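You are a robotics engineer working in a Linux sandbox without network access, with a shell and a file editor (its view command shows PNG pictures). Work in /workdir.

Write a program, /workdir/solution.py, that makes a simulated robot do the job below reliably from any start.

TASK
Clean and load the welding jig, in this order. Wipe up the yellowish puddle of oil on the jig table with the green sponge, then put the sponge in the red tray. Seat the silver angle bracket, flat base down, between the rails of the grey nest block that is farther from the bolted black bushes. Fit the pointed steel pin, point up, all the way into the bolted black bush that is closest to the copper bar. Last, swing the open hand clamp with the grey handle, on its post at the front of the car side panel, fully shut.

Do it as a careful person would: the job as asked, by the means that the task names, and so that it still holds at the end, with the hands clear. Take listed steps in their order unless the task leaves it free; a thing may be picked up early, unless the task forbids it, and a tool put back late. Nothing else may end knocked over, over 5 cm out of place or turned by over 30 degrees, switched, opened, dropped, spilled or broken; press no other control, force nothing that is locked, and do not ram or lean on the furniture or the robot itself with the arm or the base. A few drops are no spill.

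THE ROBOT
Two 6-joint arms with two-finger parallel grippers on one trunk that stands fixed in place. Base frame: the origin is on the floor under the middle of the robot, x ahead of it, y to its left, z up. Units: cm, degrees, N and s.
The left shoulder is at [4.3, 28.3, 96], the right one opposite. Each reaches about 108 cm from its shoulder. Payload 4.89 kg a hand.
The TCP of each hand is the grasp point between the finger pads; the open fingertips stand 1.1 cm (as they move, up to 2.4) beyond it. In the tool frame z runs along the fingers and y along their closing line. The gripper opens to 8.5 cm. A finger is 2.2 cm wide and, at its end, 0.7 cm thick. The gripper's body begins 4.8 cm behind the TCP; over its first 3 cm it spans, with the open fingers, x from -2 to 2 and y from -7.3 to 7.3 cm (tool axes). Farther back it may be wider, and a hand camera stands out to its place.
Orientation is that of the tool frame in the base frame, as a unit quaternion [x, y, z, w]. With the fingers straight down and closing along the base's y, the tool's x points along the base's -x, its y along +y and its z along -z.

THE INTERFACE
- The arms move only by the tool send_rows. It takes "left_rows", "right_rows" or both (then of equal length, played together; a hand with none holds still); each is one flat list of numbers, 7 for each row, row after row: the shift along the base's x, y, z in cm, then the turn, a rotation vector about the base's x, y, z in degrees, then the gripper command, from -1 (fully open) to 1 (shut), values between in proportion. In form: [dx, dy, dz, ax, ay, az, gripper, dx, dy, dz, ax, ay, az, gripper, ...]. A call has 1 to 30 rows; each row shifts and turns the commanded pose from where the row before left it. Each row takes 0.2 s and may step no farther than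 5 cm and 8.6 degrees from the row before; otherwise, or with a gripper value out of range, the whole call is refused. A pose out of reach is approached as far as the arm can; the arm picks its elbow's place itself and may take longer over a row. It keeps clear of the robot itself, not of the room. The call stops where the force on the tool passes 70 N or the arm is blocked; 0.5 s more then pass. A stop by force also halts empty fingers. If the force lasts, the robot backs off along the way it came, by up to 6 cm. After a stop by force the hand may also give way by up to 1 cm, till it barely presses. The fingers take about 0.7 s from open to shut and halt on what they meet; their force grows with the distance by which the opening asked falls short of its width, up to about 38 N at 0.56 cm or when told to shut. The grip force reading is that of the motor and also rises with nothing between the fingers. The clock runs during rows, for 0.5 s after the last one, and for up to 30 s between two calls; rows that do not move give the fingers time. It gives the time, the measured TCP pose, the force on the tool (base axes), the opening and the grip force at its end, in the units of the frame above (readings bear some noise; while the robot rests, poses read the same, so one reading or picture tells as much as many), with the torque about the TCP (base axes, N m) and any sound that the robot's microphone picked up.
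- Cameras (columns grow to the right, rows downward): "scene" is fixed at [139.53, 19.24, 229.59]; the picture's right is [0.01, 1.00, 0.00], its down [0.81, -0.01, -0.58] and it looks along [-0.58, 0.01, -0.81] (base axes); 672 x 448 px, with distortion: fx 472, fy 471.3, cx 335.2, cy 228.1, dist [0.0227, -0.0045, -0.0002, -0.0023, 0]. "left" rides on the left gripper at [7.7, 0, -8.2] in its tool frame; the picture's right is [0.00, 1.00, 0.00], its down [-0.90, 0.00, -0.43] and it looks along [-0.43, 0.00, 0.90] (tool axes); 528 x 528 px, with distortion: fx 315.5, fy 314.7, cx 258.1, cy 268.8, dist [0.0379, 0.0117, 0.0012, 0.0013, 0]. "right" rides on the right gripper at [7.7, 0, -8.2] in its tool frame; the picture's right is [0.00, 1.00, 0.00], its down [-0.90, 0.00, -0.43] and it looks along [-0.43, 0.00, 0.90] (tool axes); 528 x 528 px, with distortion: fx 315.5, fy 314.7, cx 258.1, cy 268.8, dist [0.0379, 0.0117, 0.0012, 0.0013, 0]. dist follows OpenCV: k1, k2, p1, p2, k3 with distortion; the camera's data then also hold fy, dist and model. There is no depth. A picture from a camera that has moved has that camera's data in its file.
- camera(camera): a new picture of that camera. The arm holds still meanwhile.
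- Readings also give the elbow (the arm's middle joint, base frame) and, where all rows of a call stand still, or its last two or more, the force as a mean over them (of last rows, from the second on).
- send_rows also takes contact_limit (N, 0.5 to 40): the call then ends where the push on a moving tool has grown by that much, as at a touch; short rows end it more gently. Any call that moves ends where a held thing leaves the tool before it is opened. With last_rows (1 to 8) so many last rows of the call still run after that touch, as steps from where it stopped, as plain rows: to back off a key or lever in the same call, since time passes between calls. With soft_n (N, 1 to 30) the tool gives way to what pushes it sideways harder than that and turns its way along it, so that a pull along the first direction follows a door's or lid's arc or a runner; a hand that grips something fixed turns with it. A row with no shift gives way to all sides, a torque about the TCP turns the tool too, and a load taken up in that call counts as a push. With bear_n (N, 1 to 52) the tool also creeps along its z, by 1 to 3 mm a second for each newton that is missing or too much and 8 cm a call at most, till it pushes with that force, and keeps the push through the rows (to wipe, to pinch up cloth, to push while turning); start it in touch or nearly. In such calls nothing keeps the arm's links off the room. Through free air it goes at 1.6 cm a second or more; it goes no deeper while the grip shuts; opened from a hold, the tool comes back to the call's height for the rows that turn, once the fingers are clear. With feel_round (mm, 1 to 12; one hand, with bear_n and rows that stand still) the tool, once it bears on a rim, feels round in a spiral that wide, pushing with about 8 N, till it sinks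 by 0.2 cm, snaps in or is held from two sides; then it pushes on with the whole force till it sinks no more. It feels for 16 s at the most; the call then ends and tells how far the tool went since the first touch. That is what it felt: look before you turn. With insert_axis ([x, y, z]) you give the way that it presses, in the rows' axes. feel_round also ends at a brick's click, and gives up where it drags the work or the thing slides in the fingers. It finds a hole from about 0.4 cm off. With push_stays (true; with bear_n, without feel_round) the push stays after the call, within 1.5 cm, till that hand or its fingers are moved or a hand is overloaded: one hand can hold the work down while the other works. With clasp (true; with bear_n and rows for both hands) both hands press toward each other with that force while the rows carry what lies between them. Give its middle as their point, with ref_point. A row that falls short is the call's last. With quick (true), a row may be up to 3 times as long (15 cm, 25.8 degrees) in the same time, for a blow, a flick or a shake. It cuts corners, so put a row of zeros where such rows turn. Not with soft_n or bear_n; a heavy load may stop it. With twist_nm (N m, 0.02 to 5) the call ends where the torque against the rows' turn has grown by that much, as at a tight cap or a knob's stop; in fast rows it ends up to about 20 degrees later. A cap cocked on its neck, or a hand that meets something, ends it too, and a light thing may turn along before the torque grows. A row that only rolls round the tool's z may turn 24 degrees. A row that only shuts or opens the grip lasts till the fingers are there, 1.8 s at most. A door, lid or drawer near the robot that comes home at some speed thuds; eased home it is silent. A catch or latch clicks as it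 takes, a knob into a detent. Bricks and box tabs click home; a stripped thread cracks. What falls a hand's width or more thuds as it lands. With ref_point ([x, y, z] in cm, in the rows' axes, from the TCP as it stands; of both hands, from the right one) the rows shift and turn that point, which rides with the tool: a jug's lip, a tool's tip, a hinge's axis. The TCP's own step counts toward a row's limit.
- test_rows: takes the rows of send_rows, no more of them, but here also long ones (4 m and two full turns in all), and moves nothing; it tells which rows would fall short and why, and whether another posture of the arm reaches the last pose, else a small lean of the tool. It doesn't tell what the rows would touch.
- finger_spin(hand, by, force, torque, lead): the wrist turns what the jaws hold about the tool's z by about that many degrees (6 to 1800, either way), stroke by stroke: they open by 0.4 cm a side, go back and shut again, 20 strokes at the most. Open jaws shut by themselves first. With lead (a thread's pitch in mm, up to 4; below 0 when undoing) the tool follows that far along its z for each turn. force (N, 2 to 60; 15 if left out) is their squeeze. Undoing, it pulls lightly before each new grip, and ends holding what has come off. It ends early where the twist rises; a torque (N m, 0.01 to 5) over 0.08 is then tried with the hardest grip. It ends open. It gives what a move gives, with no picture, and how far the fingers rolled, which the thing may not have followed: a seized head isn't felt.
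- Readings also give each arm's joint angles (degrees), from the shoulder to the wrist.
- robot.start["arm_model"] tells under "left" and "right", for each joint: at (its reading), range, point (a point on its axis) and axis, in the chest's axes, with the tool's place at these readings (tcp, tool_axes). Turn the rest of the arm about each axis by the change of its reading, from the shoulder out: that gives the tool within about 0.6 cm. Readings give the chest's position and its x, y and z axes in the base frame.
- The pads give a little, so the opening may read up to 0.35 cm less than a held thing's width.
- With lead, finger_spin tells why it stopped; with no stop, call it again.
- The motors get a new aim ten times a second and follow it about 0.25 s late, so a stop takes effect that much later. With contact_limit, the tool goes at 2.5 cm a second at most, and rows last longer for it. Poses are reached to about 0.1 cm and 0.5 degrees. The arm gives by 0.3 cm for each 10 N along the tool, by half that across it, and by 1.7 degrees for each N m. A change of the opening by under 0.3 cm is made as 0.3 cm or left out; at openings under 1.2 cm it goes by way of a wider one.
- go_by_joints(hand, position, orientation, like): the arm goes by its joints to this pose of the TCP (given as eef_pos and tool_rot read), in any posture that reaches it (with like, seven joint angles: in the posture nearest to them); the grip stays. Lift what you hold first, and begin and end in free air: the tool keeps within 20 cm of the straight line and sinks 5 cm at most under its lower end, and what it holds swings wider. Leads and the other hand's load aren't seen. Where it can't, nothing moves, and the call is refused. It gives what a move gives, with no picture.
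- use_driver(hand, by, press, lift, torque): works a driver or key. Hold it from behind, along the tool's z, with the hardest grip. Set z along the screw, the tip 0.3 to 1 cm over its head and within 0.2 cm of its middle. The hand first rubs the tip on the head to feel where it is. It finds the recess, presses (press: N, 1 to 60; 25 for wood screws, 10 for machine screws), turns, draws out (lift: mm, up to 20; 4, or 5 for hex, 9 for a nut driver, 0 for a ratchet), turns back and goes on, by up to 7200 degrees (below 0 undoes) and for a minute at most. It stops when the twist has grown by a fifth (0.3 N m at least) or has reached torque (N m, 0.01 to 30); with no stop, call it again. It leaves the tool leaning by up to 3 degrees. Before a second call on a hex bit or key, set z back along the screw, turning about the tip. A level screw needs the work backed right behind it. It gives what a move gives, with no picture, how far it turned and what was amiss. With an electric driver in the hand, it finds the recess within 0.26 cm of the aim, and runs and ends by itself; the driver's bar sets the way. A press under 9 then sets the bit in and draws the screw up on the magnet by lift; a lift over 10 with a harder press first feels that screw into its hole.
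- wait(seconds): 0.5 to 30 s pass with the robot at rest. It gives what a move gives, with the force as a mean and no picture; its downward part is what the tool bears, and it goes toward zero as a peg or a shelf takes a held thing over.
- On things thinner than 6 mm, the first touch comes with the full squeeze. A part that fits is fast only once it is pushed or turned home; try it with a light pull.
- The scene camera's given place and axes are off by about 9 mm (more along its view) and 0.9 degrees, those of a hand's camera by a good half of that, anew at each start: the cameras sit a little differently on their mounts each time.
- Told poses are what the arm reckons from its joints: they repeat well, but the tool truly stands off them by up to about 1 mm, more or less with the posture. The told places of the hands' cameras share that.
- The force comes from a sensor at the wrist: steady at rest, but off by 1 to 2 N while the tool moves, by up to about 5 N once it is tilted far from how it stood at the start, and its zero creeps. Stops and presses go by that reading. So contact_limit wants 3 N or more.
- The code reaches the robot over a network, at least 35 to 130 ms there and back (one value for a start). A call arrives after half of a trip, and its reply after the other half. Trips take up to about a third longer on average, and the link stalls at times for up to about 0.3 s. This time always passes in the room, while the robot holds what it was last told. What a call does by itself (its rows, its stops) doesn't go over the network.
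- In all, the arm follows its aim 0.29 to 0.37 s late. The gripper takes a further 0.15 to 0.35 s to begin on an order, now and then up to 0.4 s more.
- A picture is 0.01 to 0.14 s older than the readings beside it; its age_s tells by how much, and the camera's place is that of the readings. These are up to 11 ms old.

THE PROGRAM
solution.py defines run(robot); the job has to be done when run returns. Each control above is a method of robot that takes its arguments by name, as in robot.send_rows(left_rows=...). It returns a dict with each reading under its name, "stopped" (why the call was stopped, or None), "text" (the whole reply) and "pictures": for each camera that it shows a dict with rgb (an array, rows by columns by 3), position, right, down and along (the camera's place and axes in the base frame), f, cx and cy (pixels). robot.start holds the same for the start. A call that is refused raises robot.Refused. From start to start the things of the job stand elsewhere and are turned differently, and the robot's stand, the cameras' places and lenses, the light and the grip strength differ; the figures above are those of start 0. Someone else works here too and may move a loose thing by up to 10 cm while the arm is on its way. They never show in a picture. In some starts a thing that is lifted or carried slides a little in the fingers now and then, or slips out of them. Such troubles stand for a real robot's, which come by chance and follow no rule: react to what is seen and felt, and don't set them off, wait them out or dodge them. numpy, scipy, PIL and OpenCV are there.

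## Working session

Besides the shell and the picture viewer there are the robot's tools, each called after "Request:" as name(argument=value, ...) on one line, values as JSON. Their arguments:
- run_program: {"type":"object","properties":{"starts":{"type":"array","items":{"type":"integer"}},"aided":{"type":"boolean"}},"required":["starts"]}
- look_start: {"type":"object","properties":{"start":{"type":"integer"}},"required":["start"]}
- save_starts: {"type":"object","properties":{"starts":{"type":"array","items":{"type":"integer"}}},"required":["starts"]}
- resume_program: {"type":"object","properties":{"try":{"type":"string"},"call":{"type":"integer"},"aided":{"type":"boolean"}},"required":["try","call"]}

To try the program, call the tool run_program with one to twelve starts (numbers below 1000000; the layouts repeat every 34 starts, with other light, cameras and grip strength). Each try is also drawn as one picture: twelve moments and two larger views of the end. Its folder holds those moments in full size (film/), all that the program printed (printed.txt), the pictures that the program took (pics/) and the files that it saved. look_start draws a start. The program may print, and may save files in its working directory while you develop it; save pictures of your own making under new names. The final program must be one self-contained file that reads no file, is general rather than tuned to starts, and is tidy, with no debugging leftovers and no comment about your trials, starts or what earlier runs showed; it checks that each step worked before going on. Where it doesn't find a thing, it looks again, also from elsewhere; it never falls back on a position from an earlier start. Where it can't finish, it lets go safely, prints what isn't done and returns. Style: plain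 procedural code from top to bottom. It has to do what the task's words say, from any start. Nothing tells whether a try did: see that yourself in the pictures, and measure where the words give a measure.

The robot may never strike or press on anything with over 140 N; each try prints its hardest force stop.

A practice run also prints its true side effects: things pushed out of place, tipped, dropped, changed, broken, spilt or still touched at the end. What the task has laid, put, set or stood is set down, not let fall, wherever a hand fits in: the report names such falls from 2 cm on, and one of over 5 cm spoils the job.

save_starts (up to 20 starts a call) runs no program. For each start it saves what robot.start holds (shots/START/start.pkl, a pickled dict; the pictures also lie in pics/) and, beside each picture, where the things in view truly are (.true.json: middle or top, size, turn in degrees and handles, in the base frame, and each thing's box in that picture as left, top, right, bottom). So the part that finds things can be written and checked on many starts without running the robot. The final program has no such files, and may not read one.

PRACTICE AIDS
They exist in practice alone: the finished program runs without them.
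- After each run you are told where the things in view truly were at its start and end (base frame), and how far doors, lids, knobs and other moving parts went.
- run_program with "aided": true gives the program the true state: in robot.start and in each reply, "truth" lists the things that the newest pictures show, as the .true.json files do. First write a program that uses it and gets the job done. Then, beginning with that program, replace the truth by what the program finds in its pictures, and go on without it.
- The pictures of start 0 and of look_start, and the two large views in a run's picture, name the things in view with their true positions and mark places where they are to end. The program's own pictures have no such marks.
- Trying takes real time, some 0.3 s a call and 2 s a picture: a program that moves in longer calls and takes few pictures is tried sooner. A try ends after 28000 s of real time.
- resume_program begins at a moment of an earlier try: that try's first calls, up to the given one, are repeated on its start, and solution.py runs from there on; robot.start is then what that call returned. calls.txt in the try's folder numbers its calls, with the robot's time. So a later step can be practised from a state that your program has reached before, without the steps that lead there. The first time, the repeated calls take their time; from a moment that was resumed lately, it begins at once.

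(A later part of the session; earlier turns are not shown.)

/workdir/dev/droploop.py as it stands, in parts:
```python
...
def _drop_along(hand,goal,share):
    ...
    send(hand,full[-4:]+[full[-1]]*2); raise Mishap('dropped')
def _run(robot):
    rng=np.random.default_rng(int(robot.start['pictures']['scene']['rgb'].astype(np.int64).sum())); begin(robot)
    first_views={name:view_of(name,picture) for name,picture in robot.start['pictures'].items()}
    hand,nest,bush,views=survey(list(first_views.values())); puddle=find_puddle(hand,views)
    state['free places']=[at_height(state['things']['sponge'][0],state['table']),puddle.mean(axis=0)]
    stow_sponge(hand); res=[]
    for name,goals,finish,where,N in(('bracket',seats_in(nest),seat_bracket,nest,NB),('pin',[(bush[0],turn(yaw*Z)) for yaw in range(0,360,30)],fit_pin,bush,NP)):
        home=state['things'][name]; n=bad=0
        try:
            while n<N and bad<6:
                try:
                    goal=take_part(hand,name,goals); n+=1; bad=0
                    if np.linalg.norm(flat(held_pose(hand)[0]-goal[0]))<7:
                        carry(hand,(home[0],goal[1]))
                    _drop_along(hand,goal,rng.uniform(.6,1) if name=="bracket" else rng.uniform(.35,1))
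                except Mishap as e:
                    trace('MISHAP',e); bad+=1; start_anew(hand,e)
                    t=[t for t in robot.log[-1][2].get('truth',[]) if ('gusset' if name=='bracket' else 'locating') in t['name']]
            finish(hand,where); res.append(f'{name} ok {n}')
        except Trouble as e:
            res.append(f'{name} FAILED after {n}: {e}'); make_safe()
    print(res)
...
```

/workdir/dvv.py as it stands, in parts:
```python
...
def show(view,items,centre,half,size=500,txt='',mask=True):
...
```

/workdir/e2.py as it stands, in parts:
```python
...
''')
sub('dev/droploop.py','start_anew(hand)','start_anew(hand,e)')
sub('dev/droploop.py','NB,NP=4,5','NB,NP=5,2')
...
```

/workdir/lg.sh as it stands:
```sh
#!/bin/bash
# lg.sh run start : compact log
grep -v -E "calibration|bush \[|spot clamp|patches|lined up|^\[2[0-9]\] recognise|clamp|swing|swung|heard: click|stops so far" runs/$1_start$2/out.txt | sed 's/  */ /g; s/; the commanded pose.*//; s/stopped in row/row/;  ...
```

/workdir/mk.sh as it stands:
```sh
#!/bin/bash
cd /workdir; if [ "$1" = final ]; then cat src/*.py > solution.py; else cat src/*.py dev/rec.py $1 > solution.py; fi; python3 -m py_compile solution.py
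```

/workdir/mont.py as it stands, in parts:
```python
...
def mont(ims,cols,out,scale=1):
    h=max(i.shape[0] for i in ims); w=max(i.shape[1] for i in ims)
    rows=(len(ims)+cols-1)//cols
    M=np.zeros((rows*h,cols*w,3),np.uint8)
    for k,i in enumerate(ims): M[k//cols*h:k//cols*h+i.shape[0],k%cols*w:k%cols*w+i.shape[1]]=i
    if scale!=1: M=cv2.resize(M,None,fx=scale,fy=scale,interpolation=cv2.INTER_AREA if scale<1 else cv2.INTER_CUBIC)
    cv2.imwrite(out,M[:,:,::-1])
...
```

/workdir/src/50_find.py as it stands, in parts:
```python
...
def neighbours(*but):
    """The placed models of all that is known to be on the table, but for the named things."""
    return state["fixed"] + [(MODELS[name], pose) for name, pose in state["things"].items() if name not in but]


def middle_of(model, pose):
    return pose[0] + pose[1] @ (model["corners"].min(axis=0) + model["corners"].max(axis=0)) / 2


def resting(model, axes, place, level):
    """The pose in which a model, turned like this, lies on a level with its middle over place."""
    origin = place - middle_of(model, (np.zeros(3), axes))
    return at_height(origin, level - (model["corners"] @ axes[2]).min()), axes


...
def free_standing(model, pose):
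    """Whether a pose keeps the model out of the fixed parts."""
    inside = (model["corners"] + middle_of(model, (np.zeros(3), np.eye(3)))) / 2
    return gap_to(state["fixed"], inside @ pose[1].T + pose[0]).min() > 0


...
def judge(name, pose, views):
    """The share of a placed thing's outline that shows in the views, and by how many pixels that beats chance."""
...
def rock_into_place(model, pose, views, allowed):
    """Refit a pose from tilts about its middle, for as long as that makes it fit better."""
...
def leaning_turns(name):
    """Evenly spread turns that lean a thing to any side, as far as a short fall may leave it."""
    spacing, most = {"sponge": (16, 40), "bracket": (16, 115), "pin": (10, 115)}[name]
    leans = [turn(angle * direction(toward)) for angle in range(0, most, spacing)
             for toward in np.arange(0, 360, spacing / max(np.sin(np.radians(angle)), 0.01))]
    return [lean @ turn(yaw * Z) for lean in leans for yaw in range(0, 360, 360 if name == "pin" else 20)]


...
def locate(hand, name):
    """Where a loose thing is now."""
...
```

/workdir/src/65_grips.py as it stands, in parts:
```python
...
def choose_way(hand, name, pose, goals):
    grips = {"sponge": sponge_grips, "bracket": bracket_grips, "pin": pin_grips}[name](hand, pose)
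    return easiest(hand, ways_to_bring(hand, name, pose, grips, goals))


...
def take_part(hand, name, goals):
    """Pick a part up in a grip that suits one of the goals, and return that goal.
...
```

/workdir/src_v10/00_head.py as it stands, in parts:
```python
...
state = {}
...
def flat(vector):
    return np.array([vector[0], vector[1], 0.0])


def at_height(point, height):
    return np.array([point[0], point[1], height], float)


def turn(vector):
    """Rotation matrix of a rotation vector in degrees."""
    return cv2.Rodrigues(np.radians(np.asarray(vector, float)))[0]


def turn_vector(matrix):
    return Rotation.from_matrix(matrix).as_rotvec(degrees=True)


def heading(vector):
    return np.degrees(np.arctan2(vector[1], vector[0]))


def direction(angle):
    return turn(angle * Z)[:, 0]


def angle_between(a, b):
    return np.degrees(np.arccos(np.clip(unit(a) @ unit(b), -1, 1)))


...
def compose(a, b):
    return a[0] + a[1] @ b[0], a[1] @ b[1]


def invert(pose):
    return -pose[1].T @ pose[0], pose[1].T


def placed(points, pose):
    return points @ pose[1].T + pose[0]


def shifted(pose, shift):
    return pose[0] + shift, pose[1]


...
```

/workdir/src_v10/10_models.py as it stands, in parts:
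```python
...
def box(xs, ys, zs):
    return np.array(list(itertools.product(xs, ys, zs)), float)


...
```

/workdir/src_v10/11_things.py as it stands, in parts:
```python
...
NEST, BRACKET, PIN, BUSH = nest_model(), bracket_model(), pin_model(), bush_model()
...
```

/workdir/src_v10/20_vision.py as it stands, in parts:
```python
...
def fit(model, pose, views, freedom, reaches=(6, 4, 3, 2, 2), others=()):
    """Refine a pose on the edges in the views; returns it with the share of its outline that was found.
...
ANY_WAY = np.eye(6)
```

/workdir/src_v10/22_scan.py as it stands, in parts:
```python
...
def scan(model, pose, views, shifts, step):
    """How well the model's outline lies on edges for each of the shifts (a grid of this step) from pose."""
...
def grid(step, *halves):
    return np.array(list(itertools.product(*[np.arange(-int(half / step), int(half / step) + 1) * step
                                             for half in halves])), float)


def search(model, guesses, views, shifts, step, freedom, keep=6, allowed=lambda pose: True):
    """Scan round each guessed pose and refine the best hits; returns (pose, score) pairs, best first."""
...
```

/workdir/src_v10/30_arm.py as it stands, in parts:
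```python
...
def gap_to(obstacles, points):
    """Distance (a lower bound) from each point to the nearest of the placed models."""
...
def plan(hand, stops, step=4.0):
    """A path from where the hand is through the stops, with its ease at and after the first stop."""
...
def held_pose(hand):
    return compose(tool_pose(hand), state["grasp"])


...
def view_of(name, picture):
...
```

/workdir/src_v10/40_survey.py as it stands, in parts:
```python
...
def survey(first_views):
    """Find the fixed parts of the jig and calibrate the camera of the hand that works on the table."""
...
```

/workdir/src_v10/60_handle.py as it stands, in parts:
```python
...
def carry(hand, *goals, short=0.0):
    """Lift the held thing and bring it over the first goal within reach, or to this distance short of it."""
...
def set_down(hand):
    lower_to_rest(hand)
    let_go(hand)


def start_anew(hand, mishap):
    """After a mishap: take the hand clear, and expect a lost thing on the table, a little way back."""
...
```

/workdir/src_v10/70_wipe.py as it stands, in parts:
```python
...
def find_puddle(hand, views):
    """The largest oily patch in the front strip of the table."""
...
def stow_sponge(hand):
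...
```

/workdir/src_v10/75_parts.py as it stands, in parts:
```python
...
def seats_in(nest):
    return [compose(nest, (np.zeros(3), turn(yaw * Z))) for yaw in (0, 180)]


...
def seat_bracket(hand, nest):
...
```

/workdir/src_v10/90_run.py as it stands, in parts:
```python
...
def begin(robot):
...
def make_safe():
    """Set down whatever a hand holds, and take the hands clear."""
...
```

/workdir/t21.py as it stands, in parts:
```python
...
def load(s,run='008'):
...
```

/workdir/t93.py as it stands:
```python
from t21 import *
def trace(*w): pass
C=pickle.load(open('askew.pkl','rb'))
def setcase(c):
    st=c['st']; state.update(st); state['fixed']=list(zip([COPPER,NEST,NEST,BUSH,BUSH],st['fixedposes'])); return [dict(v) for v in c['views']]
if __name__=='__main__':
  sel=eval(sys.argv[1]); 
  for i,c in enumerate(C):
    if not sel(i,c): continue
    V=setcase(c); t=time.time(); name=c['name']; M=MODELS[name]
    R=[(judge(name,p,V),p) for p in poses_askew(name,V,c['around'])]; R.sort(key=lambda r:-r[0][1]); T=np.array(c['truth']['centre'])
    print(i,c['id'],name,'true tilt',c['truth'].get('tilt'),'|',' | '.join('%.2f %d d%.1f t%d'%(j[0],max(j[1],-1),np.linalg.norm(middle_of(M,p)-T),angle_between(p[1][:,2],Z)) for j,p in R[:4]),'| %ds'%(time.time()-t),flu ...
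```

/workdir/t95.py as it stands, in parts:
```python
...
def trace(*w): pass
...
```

```bash
cd /workdir && python3 - <<'EOF'
s=open('dev/droploop.py').read()
i=s.index('def _run(robot):')
s=s[:i]+'''_P={'only':None}; _wtt=ways_to_take; _pick=pick_up
def ways_to_take(name,pose,grips):
    if name=='bracket' and _P['only'] and pose is state['things']['bracket']:
        few=[g for g in grips if _P['only'](g)]; t=_wtt(name,pose,few)
        if any(plan('right',x,8.0)[1]>8 for x in t): return t
    return _wtt(name,pose,grips)
def pick_up(hand,name,stops):
    _pick(hand,name,stops); _P['only']=None
def _run(robot):
    rng=np.random.default_rng(int(robot.start['pictures']['scene']['rgb'].astype(np.int64).sum())); begin(robot)
    first_views={name:view_of(name,picture) for name,picture in robot.start['pictures'].items()}
    hand,nest,bush,views=survey(list(first_views.values())); puddle=find_puddle(hand,views)
    state['free places']=[at_height(state['things']['sponge'][0],state['table']),puddle.mean(axis=0)]
    stow_sponge(hand); res=[]; name='bracket'; goals=seats_in(nest); home=state['things'][name]
    base=lambda g:abs(g[1][2,1])>.9; steep=lambda g:abs(g[1][1,1])>.9 and abs(g[1][0,2])>.6
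    try:
        pose=locate(hand,name); y0=rng.uniform(0,360)
        stops=choose_way(hand,name,pose,[resting(BRACKET,turn((y0+y)*Z)@turn(-90*X),home[0],state['table']) for y in (0,90,180,270)])
        try:
            pick_up(hand,name,stops); carry(hand,compose(stops[-1],compose(invert(stops[1]),pose))); set_down(hand)
        except Mishap as e: start_anew(hand,e)
        trace('FAULT wall down'); _P['only']=base; n=bad=0
        while n<NB and bad<6:
            try:
                goal=take_part(hand,name,goals); n+=1; bad=0
                if np.linalg.norm(flat(held_pose(hand)[0]-goal[0]))<7: carry(hand,(home[0],goal[1]))
                spot=goal[0]+rng.uniform(4.5,8)*direction(state['back']-90+rng.uniform(-70,10))
                _drop_along(hand,(spot,goal[1]),1)
            except Mishap as e:
                trace('MISHAP',e); bad+=1; start_anew(hand,e)
        _P['only']=steep; seat_bracket(hand,nest); res.append(f'{name} ok {n}')
    except Trouble as e:
        res.append(f'{name} FAILED after {n}: {e}'); make_safe()
    print(res)
NB=3
'''
open('dev/pinchloop.py','w').write(s)
EOF
./mk.sh dev/pinchloop.py; cat all93.txt
```

```text
0 ('025', 102, 167) bracket true tilt 10 | 0.66 436 d0.2 t17 | 0.66 436 d0.2 t17 | 0.66 436 d0.2 t17 | 0.66 435 d0.2 t17 | 63s
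1 ('025', 103, 150) bracket true tilt 25 | 0.63 415 d0.1 t25 | 0.63 414 d0.1 t25 | 0.63 414 d0.1 t25 | 0.63 414 d0.1 t25 | 81s
```

Request:
run_program(starts=[168,165,185,164], aided=true)

```text
start 168: the program ran to its end; ended at 302 s after 228 calls; force stops 0; side effects: pad was laid on the spill, not wiped over it; picture: runs/050_start168/film.png
truly, at the start (base frame, cm): scouring sponge middle [64.4, -9.2, 72.6]; shim tray middle [39.6, 29.7, 72.5], turned -45.0 degrees; gusset bracket middle [75.0, 1.4, 72.8], turned -45.0 degrees; left bracket nest top [67.9, 24.1, 74.0], turned -45.0 degrees; locating pin middle [83.4, -9.9, 75.0], turned -45.0 degrees; left pin bush top [106.1, -16.9, 71.0], turned -45.0 degrees; front middle hand clamp middle [55.8, 51.6, 125.0], turned to 75.0 degrees (shut 0.0, open 75.0)
truly, at the end (base frame, cm): scouring sponge middle [40.0, 29.2, 73.0]; shim tray middle [39.6, 29.7, 72.5], turned -45.0 degrees; gusset bracket middle [67.9, 24.1, 75.8], turned 135.0 degrees; left bracket nest top [67.9, 24.1, 74.0], turned -45.0 degrees; locating pin middle [83.4, -9.9, 75.0], turned -45.0 degrees; left pin bush top [106.1, -16.9, 71.0], turned -45.0 degrees; front middle hand clamp middle [55.8, 51.6, 125.0], turned to 75.0 degrees (shut 0.0, open 75.0)
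truly, parts that move: front middle hand clamp turns from 0 (shut) to 75 (open) degrees: 75 at the start, 75 to 75 on the way, 75 at the end
Beginning anew: dropped.
Beginning anew: dropped.
Beginning anew: dropped.
['bracket ok 3']
ok cpu 40 MB 269

start 165: the program ran to its end; ended at 400 s after 255 calls; force stops 0; side effects: pad was laid on the spill, not wiped over it; picture: runs/050_start165/film.png
truly, at the start (base frame, cm): scouring sponge middle [60.8, -5.6, 72.6]; shim tray middle [36.0, 33.2, 72.5], turned -45.0 degrees; gusset bracket middle [71.4, 5.0, 72.8], turned -45.0 degrees; left bracket nest top [64.3, 27.6, 74.0], turned -45.0 degrees; locating pin middle [79.9, -6.3, 75.0], turned -45.0 degrees; left pin bush top [102.5, -13.4, 71.0], turned -45.0 degrees; front middle hand clamp middle [52.3, 55.2, 125.0], turned to 75.0 degrees (shut 0.0, open 75.0)
truly, at the end (base frame, cm): scouring sponge middle [35.7, 33.1, 73.0]; shim tray middle [36.0, 33.2, 72.5], turned -45.0 degrees; gusset bracket middle [64.3, 27.6, 75.8], turned 134.0 degrees; left bracket nest top [64.3, 27.6, 74.0], turned -45.0 degrees; locating pin middle [79.9, -6.3, 75.0], turned -45.0 degrees; left pin bush top [102.5, -13.4, 71.0], turned -45.0 degrees; front middle hand clamp middle [52.3, 55.2, 125.0], turned to 75.0 degrees (shut 0.0, open 75.0)
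truly, parts that move: front middle hand clamp turns from 0 (shut) to 75 (open) degrees: 75 at the start, 75 to 75 on the way, 75 at the end
Beginning anew: the bracket is not in the fingers.
Beginning anew: dropped.
Beginning anew: dropped.
Beginning anew: dropped.
['bracket ok 3']
ok cpu 272 MB 246

start 185: the program ran to its end; ended at 223 s after 190 calls; force stops 0; side effects: pad was laid on the spill, not wiped over it; picture: runs/050_start185/film.png
truly, at the start (base frame, cm): scouring sponge middle [57.3, -9.2, 72.6]; shim tray middle [32.5, 29.7, 72.5], turned -45.0 degrees; gusset bracket middle [67.9, 1.4, 72.8], turned -45.0 degrees; left bracket nest top [60.8, 24.1, 74.0], turned -45.0 degrees; locating pin middle [76.4, -9.9, 75.0], turned -45.0 degrees; left pin bush top [99.0, -16.9, 71.0], turned -45.0 degrees; front middle hand clamp middle [48.8, 51.6, 125.0], turned to 75.0 degrees (shut 0.0, open 75.0)
truly, at the end (base frame, cm): scouring sponge middle [32.3, 30.0, 73.0]; shim tray middle [32.5, 29.7, 72.5], turned -45.0 degrees; gusset bracket middle [60.8, 24.1, 75.8], turned -46.0 degrees; left bracket nest top [60.8, 24.1, 74.0], turned -45.0 degrees; locating pin middle [76.4, -9.9, 75.0], turned -45.0 degrees; left pin bush top [99.0, -16.9, 71.0], turned -45.0 degrees; front middle hand clamp middle [48.8, 51.6, 125.0], turned to 75.0 degrees (shut 0.0, open 75.0)
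truly, parts that move: front middle hand clamp turns from 0 (shut) to 75 (open) degrees: 75 at the start, 75 to 75 on the way, 75 at the end
Beginning anew: the bracket slipped out of the fingers.
Beginning anew: the bracket has been moved.
Beginning anew: dropped.
Beginning anew: dropped.
Beginning anew: the bracket slipped out of the fingers.
['bracket ok 3']
ok cpu 31 MB 267

start 164: the program ran to its end; ended at 215 s after 163 calls; force stops 0; side effects: pad was laid on the spill, not wiped over it; picture: runs/050_start164/film.png
truly, at the start (base frame, cm): scouring sponge middle [34.0, -57.0, 72.6]; shim tray middle [44.0, -12.0, 72.5], turned -90.0 degrees; gusset bracket middle [49.0, -57.0, 72.8], turned -90.0 degrees; left bracket nest top [60.0, -36.0, 74.0], turned -90.0 degrees; locating pin middle [47.0, -71.0, 75.0], turned -90.0 degrees; left pin bush top [58.0, -92.0, 71.0], turned -90.0 degrees; front middle hand clamp middle [71.0, -8.0, 125.0], turned to 75.0 degrees (shut 0.0, open 75.0); front left hand clamp middle [78.4, 29.7, 119.4], turned to -0.0 degrees (shut 0.0, open 75.0)
truly, at the end (base frame, cm): scouring sponge middle [43.8, -12.2, 73.0]; shim tray middle [44.0, -12.0, 72.5], turned -90.0 degrees; gusset bracket middle [60.0, -36.1, 75.8], turned -90.0 degrees; left bracket nest top [60.0, -36.0, 74.0], turned -90.0 degrees; locating pin middle [47.0, -71.0, 75.0], turned -90.0 degrees; left pin bush top [58.0, -92.0, 71.0], turned -90.0 degrees; front middle hand clamp middle [71.0, -8.0, 125.0], turned to 75.0 degrees (shut 0.0, open 75.0); front left hand clamp middle [78.4, 29.7, 119.4], turned to -0.0 degrees (shut 0.0, open 75.0)
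truly, parts that move: front middle hand clamp turns from 0 (shut) to 75 (open) degrees: 75 at the start, 75 to 75 on the way, 75 at the end; front left hand clamp turns from 0 (shut) to 75 (open) degrees: -0 at the start, -0 to -0 on the way, -0 at the end
Beginning anew: the bracket has been moved.
Beginning anew: dropped.
Beginning anew: dropped.
Beginning anew: dropped.
['bracket ok 3']
ok cpu 30 MB 251
```

```bash
cd /workdir && for s in 168 165 185 164; do echo == $s; ./lg.sh 050 $s | grep -E "way bracket|FAULT|MISHAP|down |seated|askew|TRUTH seen gus|gripped|STOP|TEXT" ; done; cat all93.txt
```

```text
== 168
[3] TRUTH seen gusset bracket [75. 1.4 72.8] -45.0 0
[70] gripped [ 0. -0. -0.01] 0.63
[77] FAULT wall down
[80] TRUTH seen gusset bracket [75.2 1.2 73.5] 16.0 90
[90] way bracket False lean 0.0 0.0 yaw 16.05 -0.0 0.25 47.64
[100] gripped [-0.05 -0.05 0.09] 0.6
[110] TRUTH seen gusset bracket [64.6 -9.4 73.5] 1.0 90
[114] way bracket True lean 45.0 45.0 yaw 90.71 44.95 8.0 11.12
[124] gripped [-0.01 -0.02 0.05] 0.64
[126] FAULT drop bracket [66.89 11.31 79.45]
[127] MISHAP dropped
[133] TRUTH seen gusset bracket [67.4 12.2 72.8] -32.0 0
[137] way bracket True lean 15.0 15.0 yaw 57.49 44.95 8.0 36.15
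[147] gripped [-0.01 -0.02 -0.05] 0.73
[148] FAULT drop bracket [67.47 12.2 78.14]
[149] MISHAP dropped
[155] TRUTH seen gusset bracket [67.7 13.3 72.8] -36.0 0
[159] way bracket True lean 15.0 15.0 yaw 53.71 44.95 8.0 36.17
[169] gripped [ 0.06 0.02 -0.07] 0.71
[170] FAULT drop bracket [67.74 13.33 78.12]
[171] MISHAP dropped
[181] way bracket True lean 45.0 45.0 yaw 141.0 -45.05 0.25 9.67
[192] gripped [-0.42 0.04 0.06] 0.61
[201] down bracket 1.31
[208] down bracket 1.39
[219] down bracket 0.09
[225] TRUTH seen gusset bracket [67.9 24.1 75.8] 135.0 0
[228] seated 0.7 [-0.01 -0. 0.05] 1.28
== 165
[3] TRUTH seen gusset bracket [71.4 5. 72.8] -45.0 0
[65] gripped [-0.29 0. 0.09] 0.64
[72] FAULT wall down
[75] TRUTH seen gusset bracket [71. 4.7 73.5] -126.0 90
[85] way bracket False lean 0.0 0.0 yaw -125.75 -0.0 0.25 22.12
[95] gripped [ 0.02 -0.04 -0.01] 0.59
[105] TRUTH seen gusset bracket [60.2 -5.8 73.5] 0.0 90
[109] way bracket True lean 15.0 15.0 yaw 44.93 44.91 8.0 43.9
[119] gripped [ 0.54 0.2 -0.53] 0.28
[119] MISHAP the bracket is not in the fingers
[129] way bracket True lean 45.0 45.0 yaw 90.54 44.91 8.0 11.09
[139] gripped [0.01 0.03 0.16] 0.61
[141] FAULT drop bracket [65.01 16.33 79.69]
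[142] MISHAP dropped
[148] TRUTH seen gusset bracket [67.8 16.1 74.2] -29.0 23
[151] recognise bracket poses_askew 243 0.6 [67.81 15.98 74.14] 23
[152] way bracket True lean 28.57 15.0 yaw 54.77 44.91 8.0 35.29
[162] gripped [-0.13 0. 0.13] 0.67
[164] FAULT drop bracket [67.93 18.21 78.18]
[165] MISHAP dropped
[171] TRUTH seen gusset bracket [69.3 18.1 74.7] -35.0 32
[174] recognise bracket poses_askew 240 0.59 [69.48 18.18 74.13] 31
[174] recognise bracket poses_askew 241 0.59 [69.49 18.19 74.13] 31
[175] way bracket True lean 34.3 15.0 yaw 47.02 44.91 8.0 31.99
[186] gripped [-0.77 -0.21 0.39] 0.64
[188] FAULT drop bracket [68.19 19.28 78.36]
[189] MISHAP dropped
[195] TRUTH seen gusset bracket [69.2 19.1 74.7] -46.0 34
[198] recognise bracket poses_askew 225 0.58 [69.33 19.18 74.26] 33
[199] way bracket True lean 11.89 45.0 yaw -46.59 134.91 0.25 10.97
[210] gripped [-0.64 -0.09 0.51] 0.59
[220] down bracket 1.3
[229] down bracket 1.34
[239] down bracket 1.31
[246] down bracket 0.3
[252] TRUTH seen gusset bracket [64.3 27.6 75.8] 134.0 0
[255] seated 0.73 [ 0.02 -0.02 -0. ] 1.36
== 185
[3] TRUTH seen gusset bracket [67.9 1.4 72.8] -45.0 0
[69] gripped [ 0.01 -0.01 0.02] 0.63
[72] STOP: row 9 (right hand): the held thing left the tool
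[75] FAULT wall down
[78] TRUTH seen gusset bracket [69.8 -1.6 72.8] -44.0 0
[82] way bracket True lean 15.0 15.0 yaw 45.91 44.93 8.0 50.48
[85] TRUTH seen gusset bracket [73.9 3.3 72.8] -45.0 0
[85] MISHAP the bracket has been moved
[93] way bracket True lean 15.0 15.0 yaw 45.96 44.93 8.0 50.48
[101] gripped [ 0.01 -0.01 -0.02] 0.7
[103] FAULT drop bracket [67.19 12.71 78.24]
[104] MISHAP dropped
[110] TRUTH seen gusset bracket [65.9 13.7 72.8] -44.0 0
[114] way bracket True lean 0.0 0.0 yaw -42.69 -45.07 0.25 24.7
[123] gripped [ 0.13 -0.12 -0.11] 0.56
[124] FAULT drop bracket [65.95 13.4 78.22]
[125] MISHAP dropped
[130] TRUTH seen gusset bracket [66.8 14.9 72.8] -35.0 0
[134] way bracket True lean 0.0 0.0 yaw -33.48 -45.07 0.25 24.61
[142] gripped [ 0.09 -0.08 -0.12] 0.43
[143] STOP: row 3 (right hand): the held thing left the tool
[143] MISHAP the bracket slipped out of the fingers
[149] way bracket True lean 0.0 0.0 yaw -32.46 -45.07 0.25 24.6
[157] gripped [ 0.06 -0.1 -0.15] 0.4
[163] down bracket 0.9
[170] down bracket 0.76
[177] down bracket 0.76
[181] down bracket 0.34
[187] TRUTH seen gusset bracket [60.8 24.1 75.8] -46.0 0
[190] seated 0.7 [-0.04 -0.08 -0.08] 1.96
== 164
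[3] TRUTH seen gusset bracket [ 49. -57. 72.8] -90.0 0
[57] TRUTH seen gusset bracket [ 57.9 -55. 72.8] -94.0 0
[58] FAULT wall down
[65] way bracket True lean 15.0 15.0 yaw -3.37 -0.11 8.0 36.59
[74] gripped [-0.07 0.09 0.06] 0.68
[76] FAULT drop bracket [ 58.87 -47.87 78.24]
[77] MISHAP dropped
[83] TRUTH seen gusset bracket [ 58.8 -47.4 72.8] -91.0 0
[87] way bracket True lean 0.0 0.0 yaw -91.55 -90.11 0.25 47.25
[96] gripped [ 0.04 -0.05 -0.08] 0.58
[97] FAULT drop bracket [ 58.55 -47.45 78.21]
[98] MISHAP dropped
[103] TRUTH seen gusset bracket [ 58. -46.7 72.8] -92.0 0
[107] way bracket True lean 0.0 0.0 yaw -91.95 -90.11 0.25 47.25
[116] gripped [ 0.05 -0.11 -0.14] 0.58
[117] FAULT drop bracket [ 57.77 -46.81 78.07]
[118] MISHAP dropped
[123] TRUTH seen gusset bracket [ 57.5 -46.6 72.8] -87.0 0
[127] way bracket True lean 45.0 45.0 yaw 93.21 89.89 0.25 16.88
[136] gripped [-0.8 0.02 0.28] 0.63
[145] down bracket 1.47
[149] down bracket 0.68
[154] down bracket -0.04
[160] TRUTH seen gusset bracket [ 60. -36.1 75.8] -90.0 0
[163] seated 0.69 [-0.04 0.09 0.04] 0.7
0 ('025', 102, 167) bracket true tilt 10 | 0.66 436 d0.2 t17 | 0.66 436 d0.2 t17 | 0.66 436 d0.2 t17 | 0.66 435 d0.2 t17 | 63s
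1 ('025', 103, 150) bracket true tilt 25 | 0.63 415 d0.1 t25 | 0.63 414 d0.1 t25 | 0.63 414 d0.1 t25 | 0.63 414 d0.1 t25 | 81s
2 ('025', 103, 174) bracket true tilt 15 | 0.63 470 d0.3 t21 | 0.63 469 d0.3 t21 | 0.63 469 d0.3 t21 | 0.63 469 d0.3 t21 | 68s
3 ('025', 117, 219) pin true tilt 98 | 0.65 144 d0.1 t97 | 0.64 143 d0.1 t97 | 0.64 143 d0.1 t97 | 0.64 142 d0.1 t97 | 11s
4 ('025', 126, 101) bracket true tilt 36 | 0.62 412 d0.2 t36 | 0.62 412 d0.2 t36 | 0.62 412 d0.2 t36 | 0.41 59 d10.6 t80 | 73s
5 ('025', 126, 136) bracket true tilt 11 | 0.66 433 d0.2 t17 | 0.67 432 d0.1 t17 | 0.66 429 d0.2 t17 | 0.66 426 d0.1 t17 | 76s
6 ('025', 126, 168) bracket true tilt 0 | 0.64 392 d0.3 t26 | 0.67 370 d0.2 t7 | 0.65 369 d0.2 t5 | 0.44 234 d2.6 t6 | 72s
7 ('025', 126, 182) bracket true tilt 0 | 0.67 360 d0.1 t4 | 0.67 358 d0.1 t4 | 0.69 352 d0.2 t9 | 0.69 348 d0.3 t10 | 68s
8 ('025', 134, 176) bracket true tilt 9 | 0.53 203 d2.0 t22 | 0.46 143 d0.9 t23 | 0.52 135 d1.3 t119 | 0.58 122 d1.6 t96 | 72s
9 ('025', 134, 209) bracket true tilt 14 | 0.67 379 d0.4 t14 | 0.66 376 d0.4 t14 | 0.67 288 d1.8 t75 | 0.64 177 d0.6 t122 | 72s
10 ('025', 134, 310) bracket true tilt 18 | 0.69 447 d0.3 t18 | 0.69 447 d0.3 t18 | 0.69 447 d0.3 t18 | 0.69 447 d0.3 t18 | 75s
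11 ('036', 139, 81) sponge true tilt None | 0.81 233 d0.1 t4 | 0.81 233 d0.1 t4 | 0.81 233 d0.1 t4 | 0.81 233 d0.1 t4 | 13s
12 ('036', 139, 108) sponge true tilt None | 0.84 234 d0.1 t21 | 0.84 234 d0.1 t21 | 0.84 234 d0.1 t21 | 0.84 234 d0.1 t21 | 15s
13 ('036', 160, 86) sponge true tilt None | 0.80 230 d0.1 t18 | 0.80 230 d0.1 t18 | 0.80 230 d0.1 t18 | 0.80 229 d0.1 t18 | 14s
14 ('036', 169, 155) bracket true tilt 35 | 0.55 315 d0.4 t35 | 0.55 315 d0.4 t35 | 0.55 315 d0.4 t35 | 0.48 144 d1.9 t129 | 81s
15 ('036', 169, 184) bracket true tilt 5 | 0.63 386 d0.8 t6 | 0.62 384 d0.8 t6 | 0.62 384 d0.8 t6 | 0.62 383 d0.8 t6 | 67s
16 ('042', 1020, 155) bracket true tilt 9 | 0.67 429 d0.0 t16 | 0.67 429 d0.0 t16 | 0.66 424 d0.0 t16 | 0.66 424 d0.0 t16 | 74s
17 ('042', 1020, 552) bracket true tilt 9 | 0.69 463 d0.1 t15 | 0.69 463 d0.1 t16 | 0.69 463 d0.0 t15 | 0.69 463 d0.1 t15 | 73s
18 ('042', 3424, 351) bracket true tilt 10 | 0.72 494 d0.1 t16 | 0.72 494 d0.1 t16 | 0.72 492 d0.1 t16 | 0.72 430 d0.1 t6 | 76s
19 ('042', 3462, 106) bracket true tilt 0 | 0.71 493 d0.1 t1 | 0.71 493 d0.1 t1 | 0.71 493 d0.1 t1 | 0.71 493 d0.1 t1 | 74s
20 ('043', 3433, 178) bracket true tilt 0 | 0.67 409 d0.0 t0 | 0.67 409 d0.0 t0 | 0.68 400 d0.1 t0 | 0.68 400 d0.1 t0 | 74s
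21 ('044', 0, 187) pin true tilt 98 | 0.56 109 d0.1 t95 | 0.56 109 d0.1 t95 | 0.56 109 d0.1 t95 | 0.55 108 d0.1 t97 | 10s
22 ('044', 1, 88) sponge true tilt None | 0.80 214 d0.1 t18 | 0.80 214 d0.1 t18 | 0.64 147 d1.1 t38 | 0.64 147 d1.1 t38 | 11s
23 ('044', 15, 164) pin true tilt 0 | 0.68 132 d0.1 t2 | 0.68 132 d0.1 t2 | 0.68 132 d0.1 t2 | 0.68 132 d0.1 t2 | 9s
24 ('044', 28, 198) pin true tilt 0 | 0.67 128 d0.1 t1 | 0.67 128 d0.1 t1 | 0.67 128 d0.1 t1 | 0.67 128 d0.1 t1 | 9s
25 ('044', 32, 163) bracket true tilt 5 | 0.62 385 d0.4 t9 | 0.62 383 d0.4 t9 | 0.59 358 d0.6 t6 | 0.48 233 d0.2 t81 | 64s
26 ('044', 32, 387) bracket true tilt 15 | 0.60 418 d0.1 t21 | 0.60 418 d0.1 t21 | 0.60 418 d0.1 t21 | 0.60 418 d0.1 t21 | 69s
```

```bash
cd /workdir && export OMP_NUM_THREADS=1 OPENBLAS_NUM_THREADS=1; cat > t96.py <<'EOF'
from t93 import *
c=C[int(sys.argv[1])]; del C; V=setcase(c); cen=np.array(c['truth']['centre']); name='bracket'; model=BRACKET
G=[(cen-a@[0,0,1.8],a) for a in leaning_turns('bracket') if angle_between(a[:,2],Z)<20]
T,sc=search(BRACKET,G,V,grid(.25,.5,.5,.5),.25,ANY_WAY,10)[0]; T=rock_into_place(BRACKET,T,V,lambda p:True); print(middle_of(BRACKET,T),heading(T[1][:,0]),angle_between(T[1][:,2],Z),judge('bracket',T,V),free_standing(BRACKET,T),'scan',scan(BRACKET,T,V,np.zeros((1,3)),.5))
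guesses = [resting(model, axes, tile, state["table"] + 2) for axes in leaning_turns(name) for tile in box((-5, 5), (-5, 5), (0,)) + c['around']]
sh=grid(0.5, 5, 5, 1) * (1, 1, 2); H=[]
for g in guesses:
    s=scan(BRACKET,g,V,sh,.5); p=shifted(g,sh[s.argmax()]); H.append((s.max(),np.linalg.norm(turn_vector(g[1]@T[1].T)),np.linalg.norm(middle_of(BRACKET,p)-middle_of(BRACKET,T)),free_standing(BRACKET,p),angle_between(p[1][:,2],Z),*middle_of(BRACKET,p)))
H=np.array(H); H=H[np.argsort(-H[:,0])]; F=H[H[:,3]>0]; print(F[:12]); k=np.flatnonzero((F[:,1]<25)&(F[:,2]<1.5)); print(k,F[k][:5]); print(H[H[:,1]<18])
mont([show(w,[(BRACKET,T)],cen,110,440) for w in V],2,'v/a.png')
EOF
python3 t96.py 8; tail -n +28 all93.txt
```

```text
[67.56 24.44 76.51] 136.34042584912802 10.5287600875956 (np.float64(0.6464742506243031), np.float64(407.7209912365518)) True scan [46.1]
[[ 45.12 161.27   1.07   1.    96.    68.45  24.94  76.2 ]
 [ 44.64  40.82   0.66   1.    32.    67.95  24.94  76.7 ]
 [ 44.19 170.49   3.49   1.    80.    65.45  22.44  78.45]
 [ 42.31  82.48   1.87   1.    80.    66.45  22.94  76.37]
 [ 42.03 173.33   0.82   1.   112.    66.95  24.44  77.06]
 [ 40.64  97.79   2.59   1.    96.    65.95  22.44  76.85]
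 [ 40.02   7.04   0.7    1.    16.    66.95  24.44  76.87]
 [ 39.87 161.27   1.96   1.    96.    67.45  25.44  78.2 ]
 [ 38.84 173.33   1.74   1.   112.    66.95  24.94  78.06]
 [ 38.45 151.11   1.4    1.   112.    68.45  25.44  76.11]
 [ 38.43 151.11   1.67   1.   112.    67.45  23.94  78.11]
 [ 38.21 112.57   2.92   1.   112.    65.45  22.44  76.83]]
[  6  18  33  36  40  50  80  85  87 101 116 232 276 321 403 424 731 915] [[40.02  7.04  0.7   1.   16.   66.95 24.44 76.87]
 [36.19 23.05  1.39  1.   16.   66.45 23.94 75.82]
 [35.06 14.3   0.67  1.   16.   66.95 24.44 76.81]
 [34.82 23.05  1.04  1.   16.   66.95 24.94 75.82]
 [34.44 12.24  1.28  1.   16.   66.45 23.94 76.91]]
[[40.02  7.04  0.7   1.   16.   66.95 24.44 76.87]
 [37.25 16.12  1.52  1.   16.   67.45 25.94 76.75]
 [35.84  7.04  2.01  1.   16.   66.45 23.44 77.87]
 [35.51 14.3   1.88  0.   16.   66.95 23.94 74.81]
 [35.06 14.3   0.67  1.   16.   66.95 24.44 76.81]
 [34.79 12.24  1.6   0.   16.   67.45 24.44 74.91]
 [34.44 12.24  1.28  1.   16.   66.45 23.94 76.91]
 [33.98 12.24  1.68  0.   16.   67.45 24.94 74.91]
 [33.64 16.12  3.19  0.   16.   65.95 24.44 73.75]
 [33.51 11.15  1.1   1.    0.   66.95 23.94 75.75]
 [33.49 14.3   1.71  0.   16.   67.45 24.44 74.81]
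 [33.12 11.15  2.03  0.    0.   67.45 25.44 74.75]
 [32.13  7.04  1.65  0.   16.   67.45 24.44 74.87]
 [31.98 11.15  1.77  0.    0.   67.45 24.44 74.75]
 [31.32 14.3   1.75  0.   16.   67.95 24.44 74.81]
 [30.77 16.12  1.38  1.   16.   66.95 24.44 77.75]
 [30.56  7.04  0.76  1.   16.   67.95 24.44 75.87]
 [29.69 12.24  0.61  1.   16.   67.45 24.44 75.91]
 [28.06 16.12  3.41  0.   16.   67.45 22.44 73.75]
 [25.28 11.15  0.26  1.    0.   67.45 24.44 76.75]
 [20.15 17.75  2.39  1.   16.   65.95 23.44 77.98]
 [19.61 17.75  3.93  0.   16.   67.45 21.44 73.98]
 [18.83 17.75  3.17  0.   16.   69.45 24.44 73.98]
 [17.86 17.75  2.59  0.   16.   67.45 24.94 73.98]]
27 ('049', 160, 95) bracket true tilt 33 | 0.58 360 d0.3 t32 | 0.41 142 d11.7 t50 | 67s
```

```bash
cd /workdir && pkill -f t93.py; export OMP_NUM_THREADS=1 OPENBLAS_NUM_THREADS=1; cat > t97.py <<'EOF'
from t93 import *
import os
os.makedirs('hits',exist_ok=True)
for i,c in enumerate(C):
    if c['name']!='bracket' or i%2!=int(sys.argv[1]) or os.path.exists(f'hits/{i}.pkl'): continue
    V=setcase(c); model=BRACKET; sh=grid(0.5, 5, 5, 1) * (1, 1, 2); H=[]
    for g in [resting(model, axes, tile, state["table"] + 2) for axes in leaning_turns('bracket') for tile in box((-5, 5), (-5, 5), (0,)) + c['around']]:
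        s=scan(BRACKET,g,V,sh,.5); H.append((s.max(),shifted(g,sh[s.argmax()])))
    H.sort(key=lambda h:-h[0]); pickle.dump(H[:1500],open(f'hits/{i}.pkl','wb'))
EOF
(python3 t97.py 0 & python3 t97.py 1; wait); ls hits | wc -l
```

```text
Still running in the background as job /tmp/bash_jobs.1000/b17104bd63e2 (pid 29660).
```

```bash
cd /workdir && export OMP_NUM_THREADS=1 OPENBLAS_NUM_THREADS=1; cat > t98.py <<'EOF'
from t93 import *
for i,c in enumerate(C):
    if c['name']!='bracket' or i%2!=int(sys.argv[1]): continue
    V=setcase(c); model=BRACKET; name='bracket'; t=time.time(); T=np.array(c['truth']['centre'])
    allowed=lambda pose: free_standing(model, pose) and placed(model["corners"], pose)[:, 2].min() > state["table"] - 0.6
    def supported(pose):
        points = placed(model["points"], pose)
        return min(points[:, 2].min() - state["table"], gap_to(neighbours(name), points).min()) < 0.6
    hits=[p for _,p in pickle.load(open(f'hits/{i}.pkl','rb')) if allowed(p)][:60]
    F=[p for p,s in (fit(model,p,V,ANY_WAY) for p in hits) if allowed(p)]
    F.sort(key=lambda p:-judge(name,p,V)[1])
    R=[(judge(name,p,V),p,k) for k,p in enumerate(rock_into_place(model,p,V,allowed) for p in F[:16]) if supported(p)]; R.sort(key=lambda r:-r[0][1])
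    first=min([k for j,p,k in R if j[1]>.93*R[0][0][1]]); false=[(j,p) for j,p,k in R if np.linalg.norm(middle_of(model,p)-T)>1 or abs(angle_between(p[1][:,2],Z)-c['truth']['tilt'])>25][:1]
    print(i,'true tilt',c['truth'].get('tilt'),'first',first,'|',' | '.join('%.2f %d d%.1f t%d'%(j[0],max(j[1],-1),np.linalg.norm(middle_of(model,p)-T),angle_between(p[1][:,2],Z)) for j,p in [R[0][:2]]+false),'| %ds'%(time.time()-t),flush=True)
EOF
(python3 t98.py 0 > a0.txt & python3 t98.py 1 > a1.txt; wait); sort -n a0.txt a1.txt
```

```text
0 true tilt 10 first 0 | 0.66 436 d0.2 t17 | 0.47 251 d2.7 t6 | 14s
1 true tilt 25 first 0 | 0.63 415 d0.1 t25 | 0.47 191 d7.7 t92 | 14s
2 true tilt 15 first 0 | 0.63 470 d0.3 t20 | 0.44 214 d0.1 t51 | 16s
4 true tilt 36 first 0 | 0.62 413 d0.2 t36 | 0.51 199 d2.1 t125 | 13s
5 true tilt 11 first 0 | 0.70 462 d0.1 t19 | 0.58 219 d0.8 t48 | 12s
6 true tilt 0 first 0 | 0.64 392 d0.3 t26 | 0.64 392 d0.3 t26 | 13s
7 true tilt 0 first 0 | 0.67 360 d0.1 t4 | 0.58 313 d1.0 t33 | 13s
8 true tilt 9 first 0 | 0.65 409 d0.2 t10 | 0.53 203 d2.0 t22 | 11s
9 true tilt 14 first 0 | 0.67 379 d0.4 t14 | 0.69 312 d1.6 t72 | 14s
10 true tilt 18 first 0 | 0.69 447 d0.3 t18 | 0.62 256 d1.6 t67 | 13s
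14 true tilt 35 first 0 | 0.55 316 d0.4 t35 | 0.48 144 d1.9 t129 | 17s
15 true tilt 5 first 0 | 0.63 386 d0.8 t6 | 0.46 213 d0.1 t86 | 11s
16 true tilt 9 first 0 | 0.67 429 d0.0 t16 | 0.61 249 d0.7 t49 | 15s
17 true tilt 9 first 0 | 0.69 464 d0.0 t15 | 0.56 290 d0.1 t73 | 15s
18 true tilt 10 first 0 | 0.72 494 d0.1 t16 | 0.58 246 d3.4 t85 | 14s
19 true tilt 0 first 0 | 0.71 493 d0.1 t1 | 0.50 241 d0.3 t70 | 17s
20 true tilt 0 first 0 | 0.68 422 d0.0 t0 | 0.48 231 d1.0 t51 | 15s
25 true tilt 5 first 1 | 0.62 385 d0.4 t9 | 0.47 233 d0.4 t55 | 11s
26 true tilt 15 first 0 | 0.60 418 d0.1 t21 | 0.48 273 d1.3 t22 | 14s
27 true tilt 33 first 1 | 0.58 360 d0.3 t32 | 0.43 165 d10.2 t65 | 11s
28 true tilt 4 first 0 | 0.66 507 d0.1 t3 | 0.48 273 d0.2 t74 | 14s
29 true tilt 6 first 0 | 0.69 563 d0.2 t4 | 0.46 250 d0.2 t68 | 14s
30 true tilt 35 first 0 | 0.69 480 d0.1 t36 | 0.56 244 d0.8 t61 | 12s
32 true tilt 33 first 0 | 0.59 325 d0.5 t32 | 0.48 190 d9.7 t102 | 11s
33 true tilt 16 first 0 | 0.69 502 d0.1 t21 | 0.51 247 d0.2 t74 | 16s
34 true tilt 6 first 0 | 0.69 502 d0.1 t5 | 0.50 271 d0.1 t71 | 15s
35 true tilt 6 first 0 | 0.69 503 d0.1 t4 | 0.47 246 d0.1 t68 | 12s
36 true tilt 78 first 0 | 0.65 255 d0.2 t77 | 0.43 154 d11.1 t79 | 12s
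37 true tilt 78 first 0 | 0.64 232 d0.3 t77 | 0.45 184 d9.6 t37 | 12s
38 true tilt 3 first 0 | 0.72 513 d0.0 t3 | 0.55 319 d0.1 t73 | 16s
39 true tilt 23 first 0 | 0.63 369 d0.3 t22 | 0.39 106 d2.2 t116 | 12s
40 true tilt 18 first 0 | 0.66 473 d0.0 t23 | 0.49 255 d0.1 t63 | 16s
```

```bash
cd /workdir && grep -h "locate bracket" runs/0[2-5]*/out.txt | awk '{print $NF}' | sort -n | uniq -c | awk '{printf "%s:%s ", $2,$1}'; echo; grep -A3 -E "locate bracket.* 0\.(4[0-9]?|5|51|52)$" runs/0[2-5]*/out.txt | grep -E "locate bracket|recognise bracket|way bracket" | cut -c6-150 | head -50
```

```text
0.0:1 0.05:1 0.06:1 0.07:1 0.08:2 0.09:8 0.1:2 0.11:6 0.12:3 0.13:8 0.14:3 0.15:4 0.16:2 0.17:7 0.19:1 0.22:1 0.23:1 0.24:2 0.25:4 0.26:6 0.27:2 0.28:3 0.29:1 0.32:1 0.33:1 0.34:2 0.35:1 0.36:2 0.37:1 0.39:1 0.4:2 0.41:1 0.45:3 0.46:1 0.47:1 0.48:1 0.5:1 0.53:1 0.55:2 0.56:8 0.57:9 0.58:8 0.59:14 0.6:17 0.61:18 0.62:23 0.63:8 0.64:15 0.65:16 0.66:4 0.67:9 0.68:5 0.69:2 0.7:1 0.71:1 0.73:1 0.74:2 0.77:1 
025_start126/out.txt:[165] locate bracket [60.21 30.61 70.94] 0.48
025_start126/out.txt-[168] recognise bracket poses_askew 200 0.51 [60.49 30.71 76.6 ] 93
025_start126/out.txt:[179] locate bracket [62.02 32.15 76.7 ] 0.47
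025_start126/out.txt-[182] recognise bracket poses_askew 207 0.63 [60.76 31.06 75.63] 8
025_start126/out.txt-[182] recognise bracket poses_askew 250 0.66 [60.78 31.16 75.72] 4
025_start126/out.txt-[183] way bracket True lean 11.71 15.0 yaw 44.12 44.96 8.0 25.41
042_start3462/out.txt:[103] locate bracket [ 59.51 -35.95  70.98] 0.46
042_start3462/out.txt-[106] recognise bracket poses_askew 345 0.71 [ 59.92 -36.08  75.79] 1
042_start3462/out.txt-[106] recognise bracket poses_askew 345 0.71 [ 59.92 -36.08  75.79] 1
042_start3462/out.txt-[106] recognise bracket poses_askew 345 0.71 [ 59.92 -36.08  75.79] 1
043_start3433/out.txt:[175] locate bracket [67.32 23.55 71.04] 0.45
043_start3433/out.txt-[178] recognise bracket poses_askew 271 0.66 [68.04 24.19 75.72] 10
043_start3433/out.txt-[178] recognise bracket poses_askew 279 0.68 [67.86 24.07 75.79] 1
043_start3433/out.txt-[179] way bracket True lean 15.65 15.0 yaw 45.01 44.99 8.0 36.55
049_start165/out.txt:[71] locate bracket [65.41 25.75 70.95] 0.45
049_start165/out.txt-[74] recognise bracket poses_standing 314 0.55 [70.97 16.27 72.75] 0
049_start165/out.txt-[74] recognise bracket poses_standing 349 0.59 [70.98 16.23 72.75] 0
049_start165/out.txt-[74] recognise bracket poses_standing 349 0.59 [70.98 16.22 72.75] 0
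049_start168/out.txt:[93] locate bracket [70.32  0.57 71.07] 0.41
049_start168/out.txt-[96] recognise bracket poses_standing 167 0.42 [69.87  1.   72.87] 0
049_start168/out.txt-[117] locate bracket [85.45 17.62 71.07] 0.0
049_start168/out.txt-[120] recognise bracket poses_standing 108 0.46 [98.69 31.7  72.87] 0
049_start168/out.txt:[123] locate bracket [65.62 22.27 71.07] 0.45
049_start168/out.txt-[126] recognise bracket poses_askew 39 0.4 [66.86 25.11 76.55] 110
049_start168/out.txt-[126] recognise bracket poses_askew 120 0.42 [65.58 22.08 76.45] 16
049_start168/out.txt-[126] recognise bracket poses_askew 220 0.69 [64.6  21.66 78.07] 155
049_start171/out.txt:[132] locate bracket [55.61 17.89 70.99] 0.5
049_start171/out.txt-[135] recognise bracket poses_askew 359 0.72 [55.89 17.87 76.79] 4
049_start171/out.txt-[136] way bracket True lean 16.77 15.0 yaw 53.09 44.88 8.0 59.68
049_start171/out.txt:[179] locate bracket [57.51 17.93 70.99] 0.4
049_start171/out.txt-[182] recognise bracket poses_askew 325 0.66 [57.11 19.11 76.99] 23
049_start171/out.txt-[182] recognise bracket poses_askew 331 0.66 [57.1  19.1  77.01] 23
049_start171/out.txt-[183] way bracket True lean 9.89 15.0 yaw 50.68 44.88 8.0 38.38
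050_start165/out.txt:[125] locate bracket [66.33  4.3  70.95] 0.4
050_start165/out.txt-[128] recognise bracket poses_standing 151 0.4 [66.24  4.37 72.75] 0
050_start165/out.txt-[128] recognise bracket poses_standing 173 0.4 [60.24 -6.67 72.75] 0
050_start165/out.txt-[128] recognise bracket poses_fallen 301 0.63 [60.22 -5.97 73.45] 90
```

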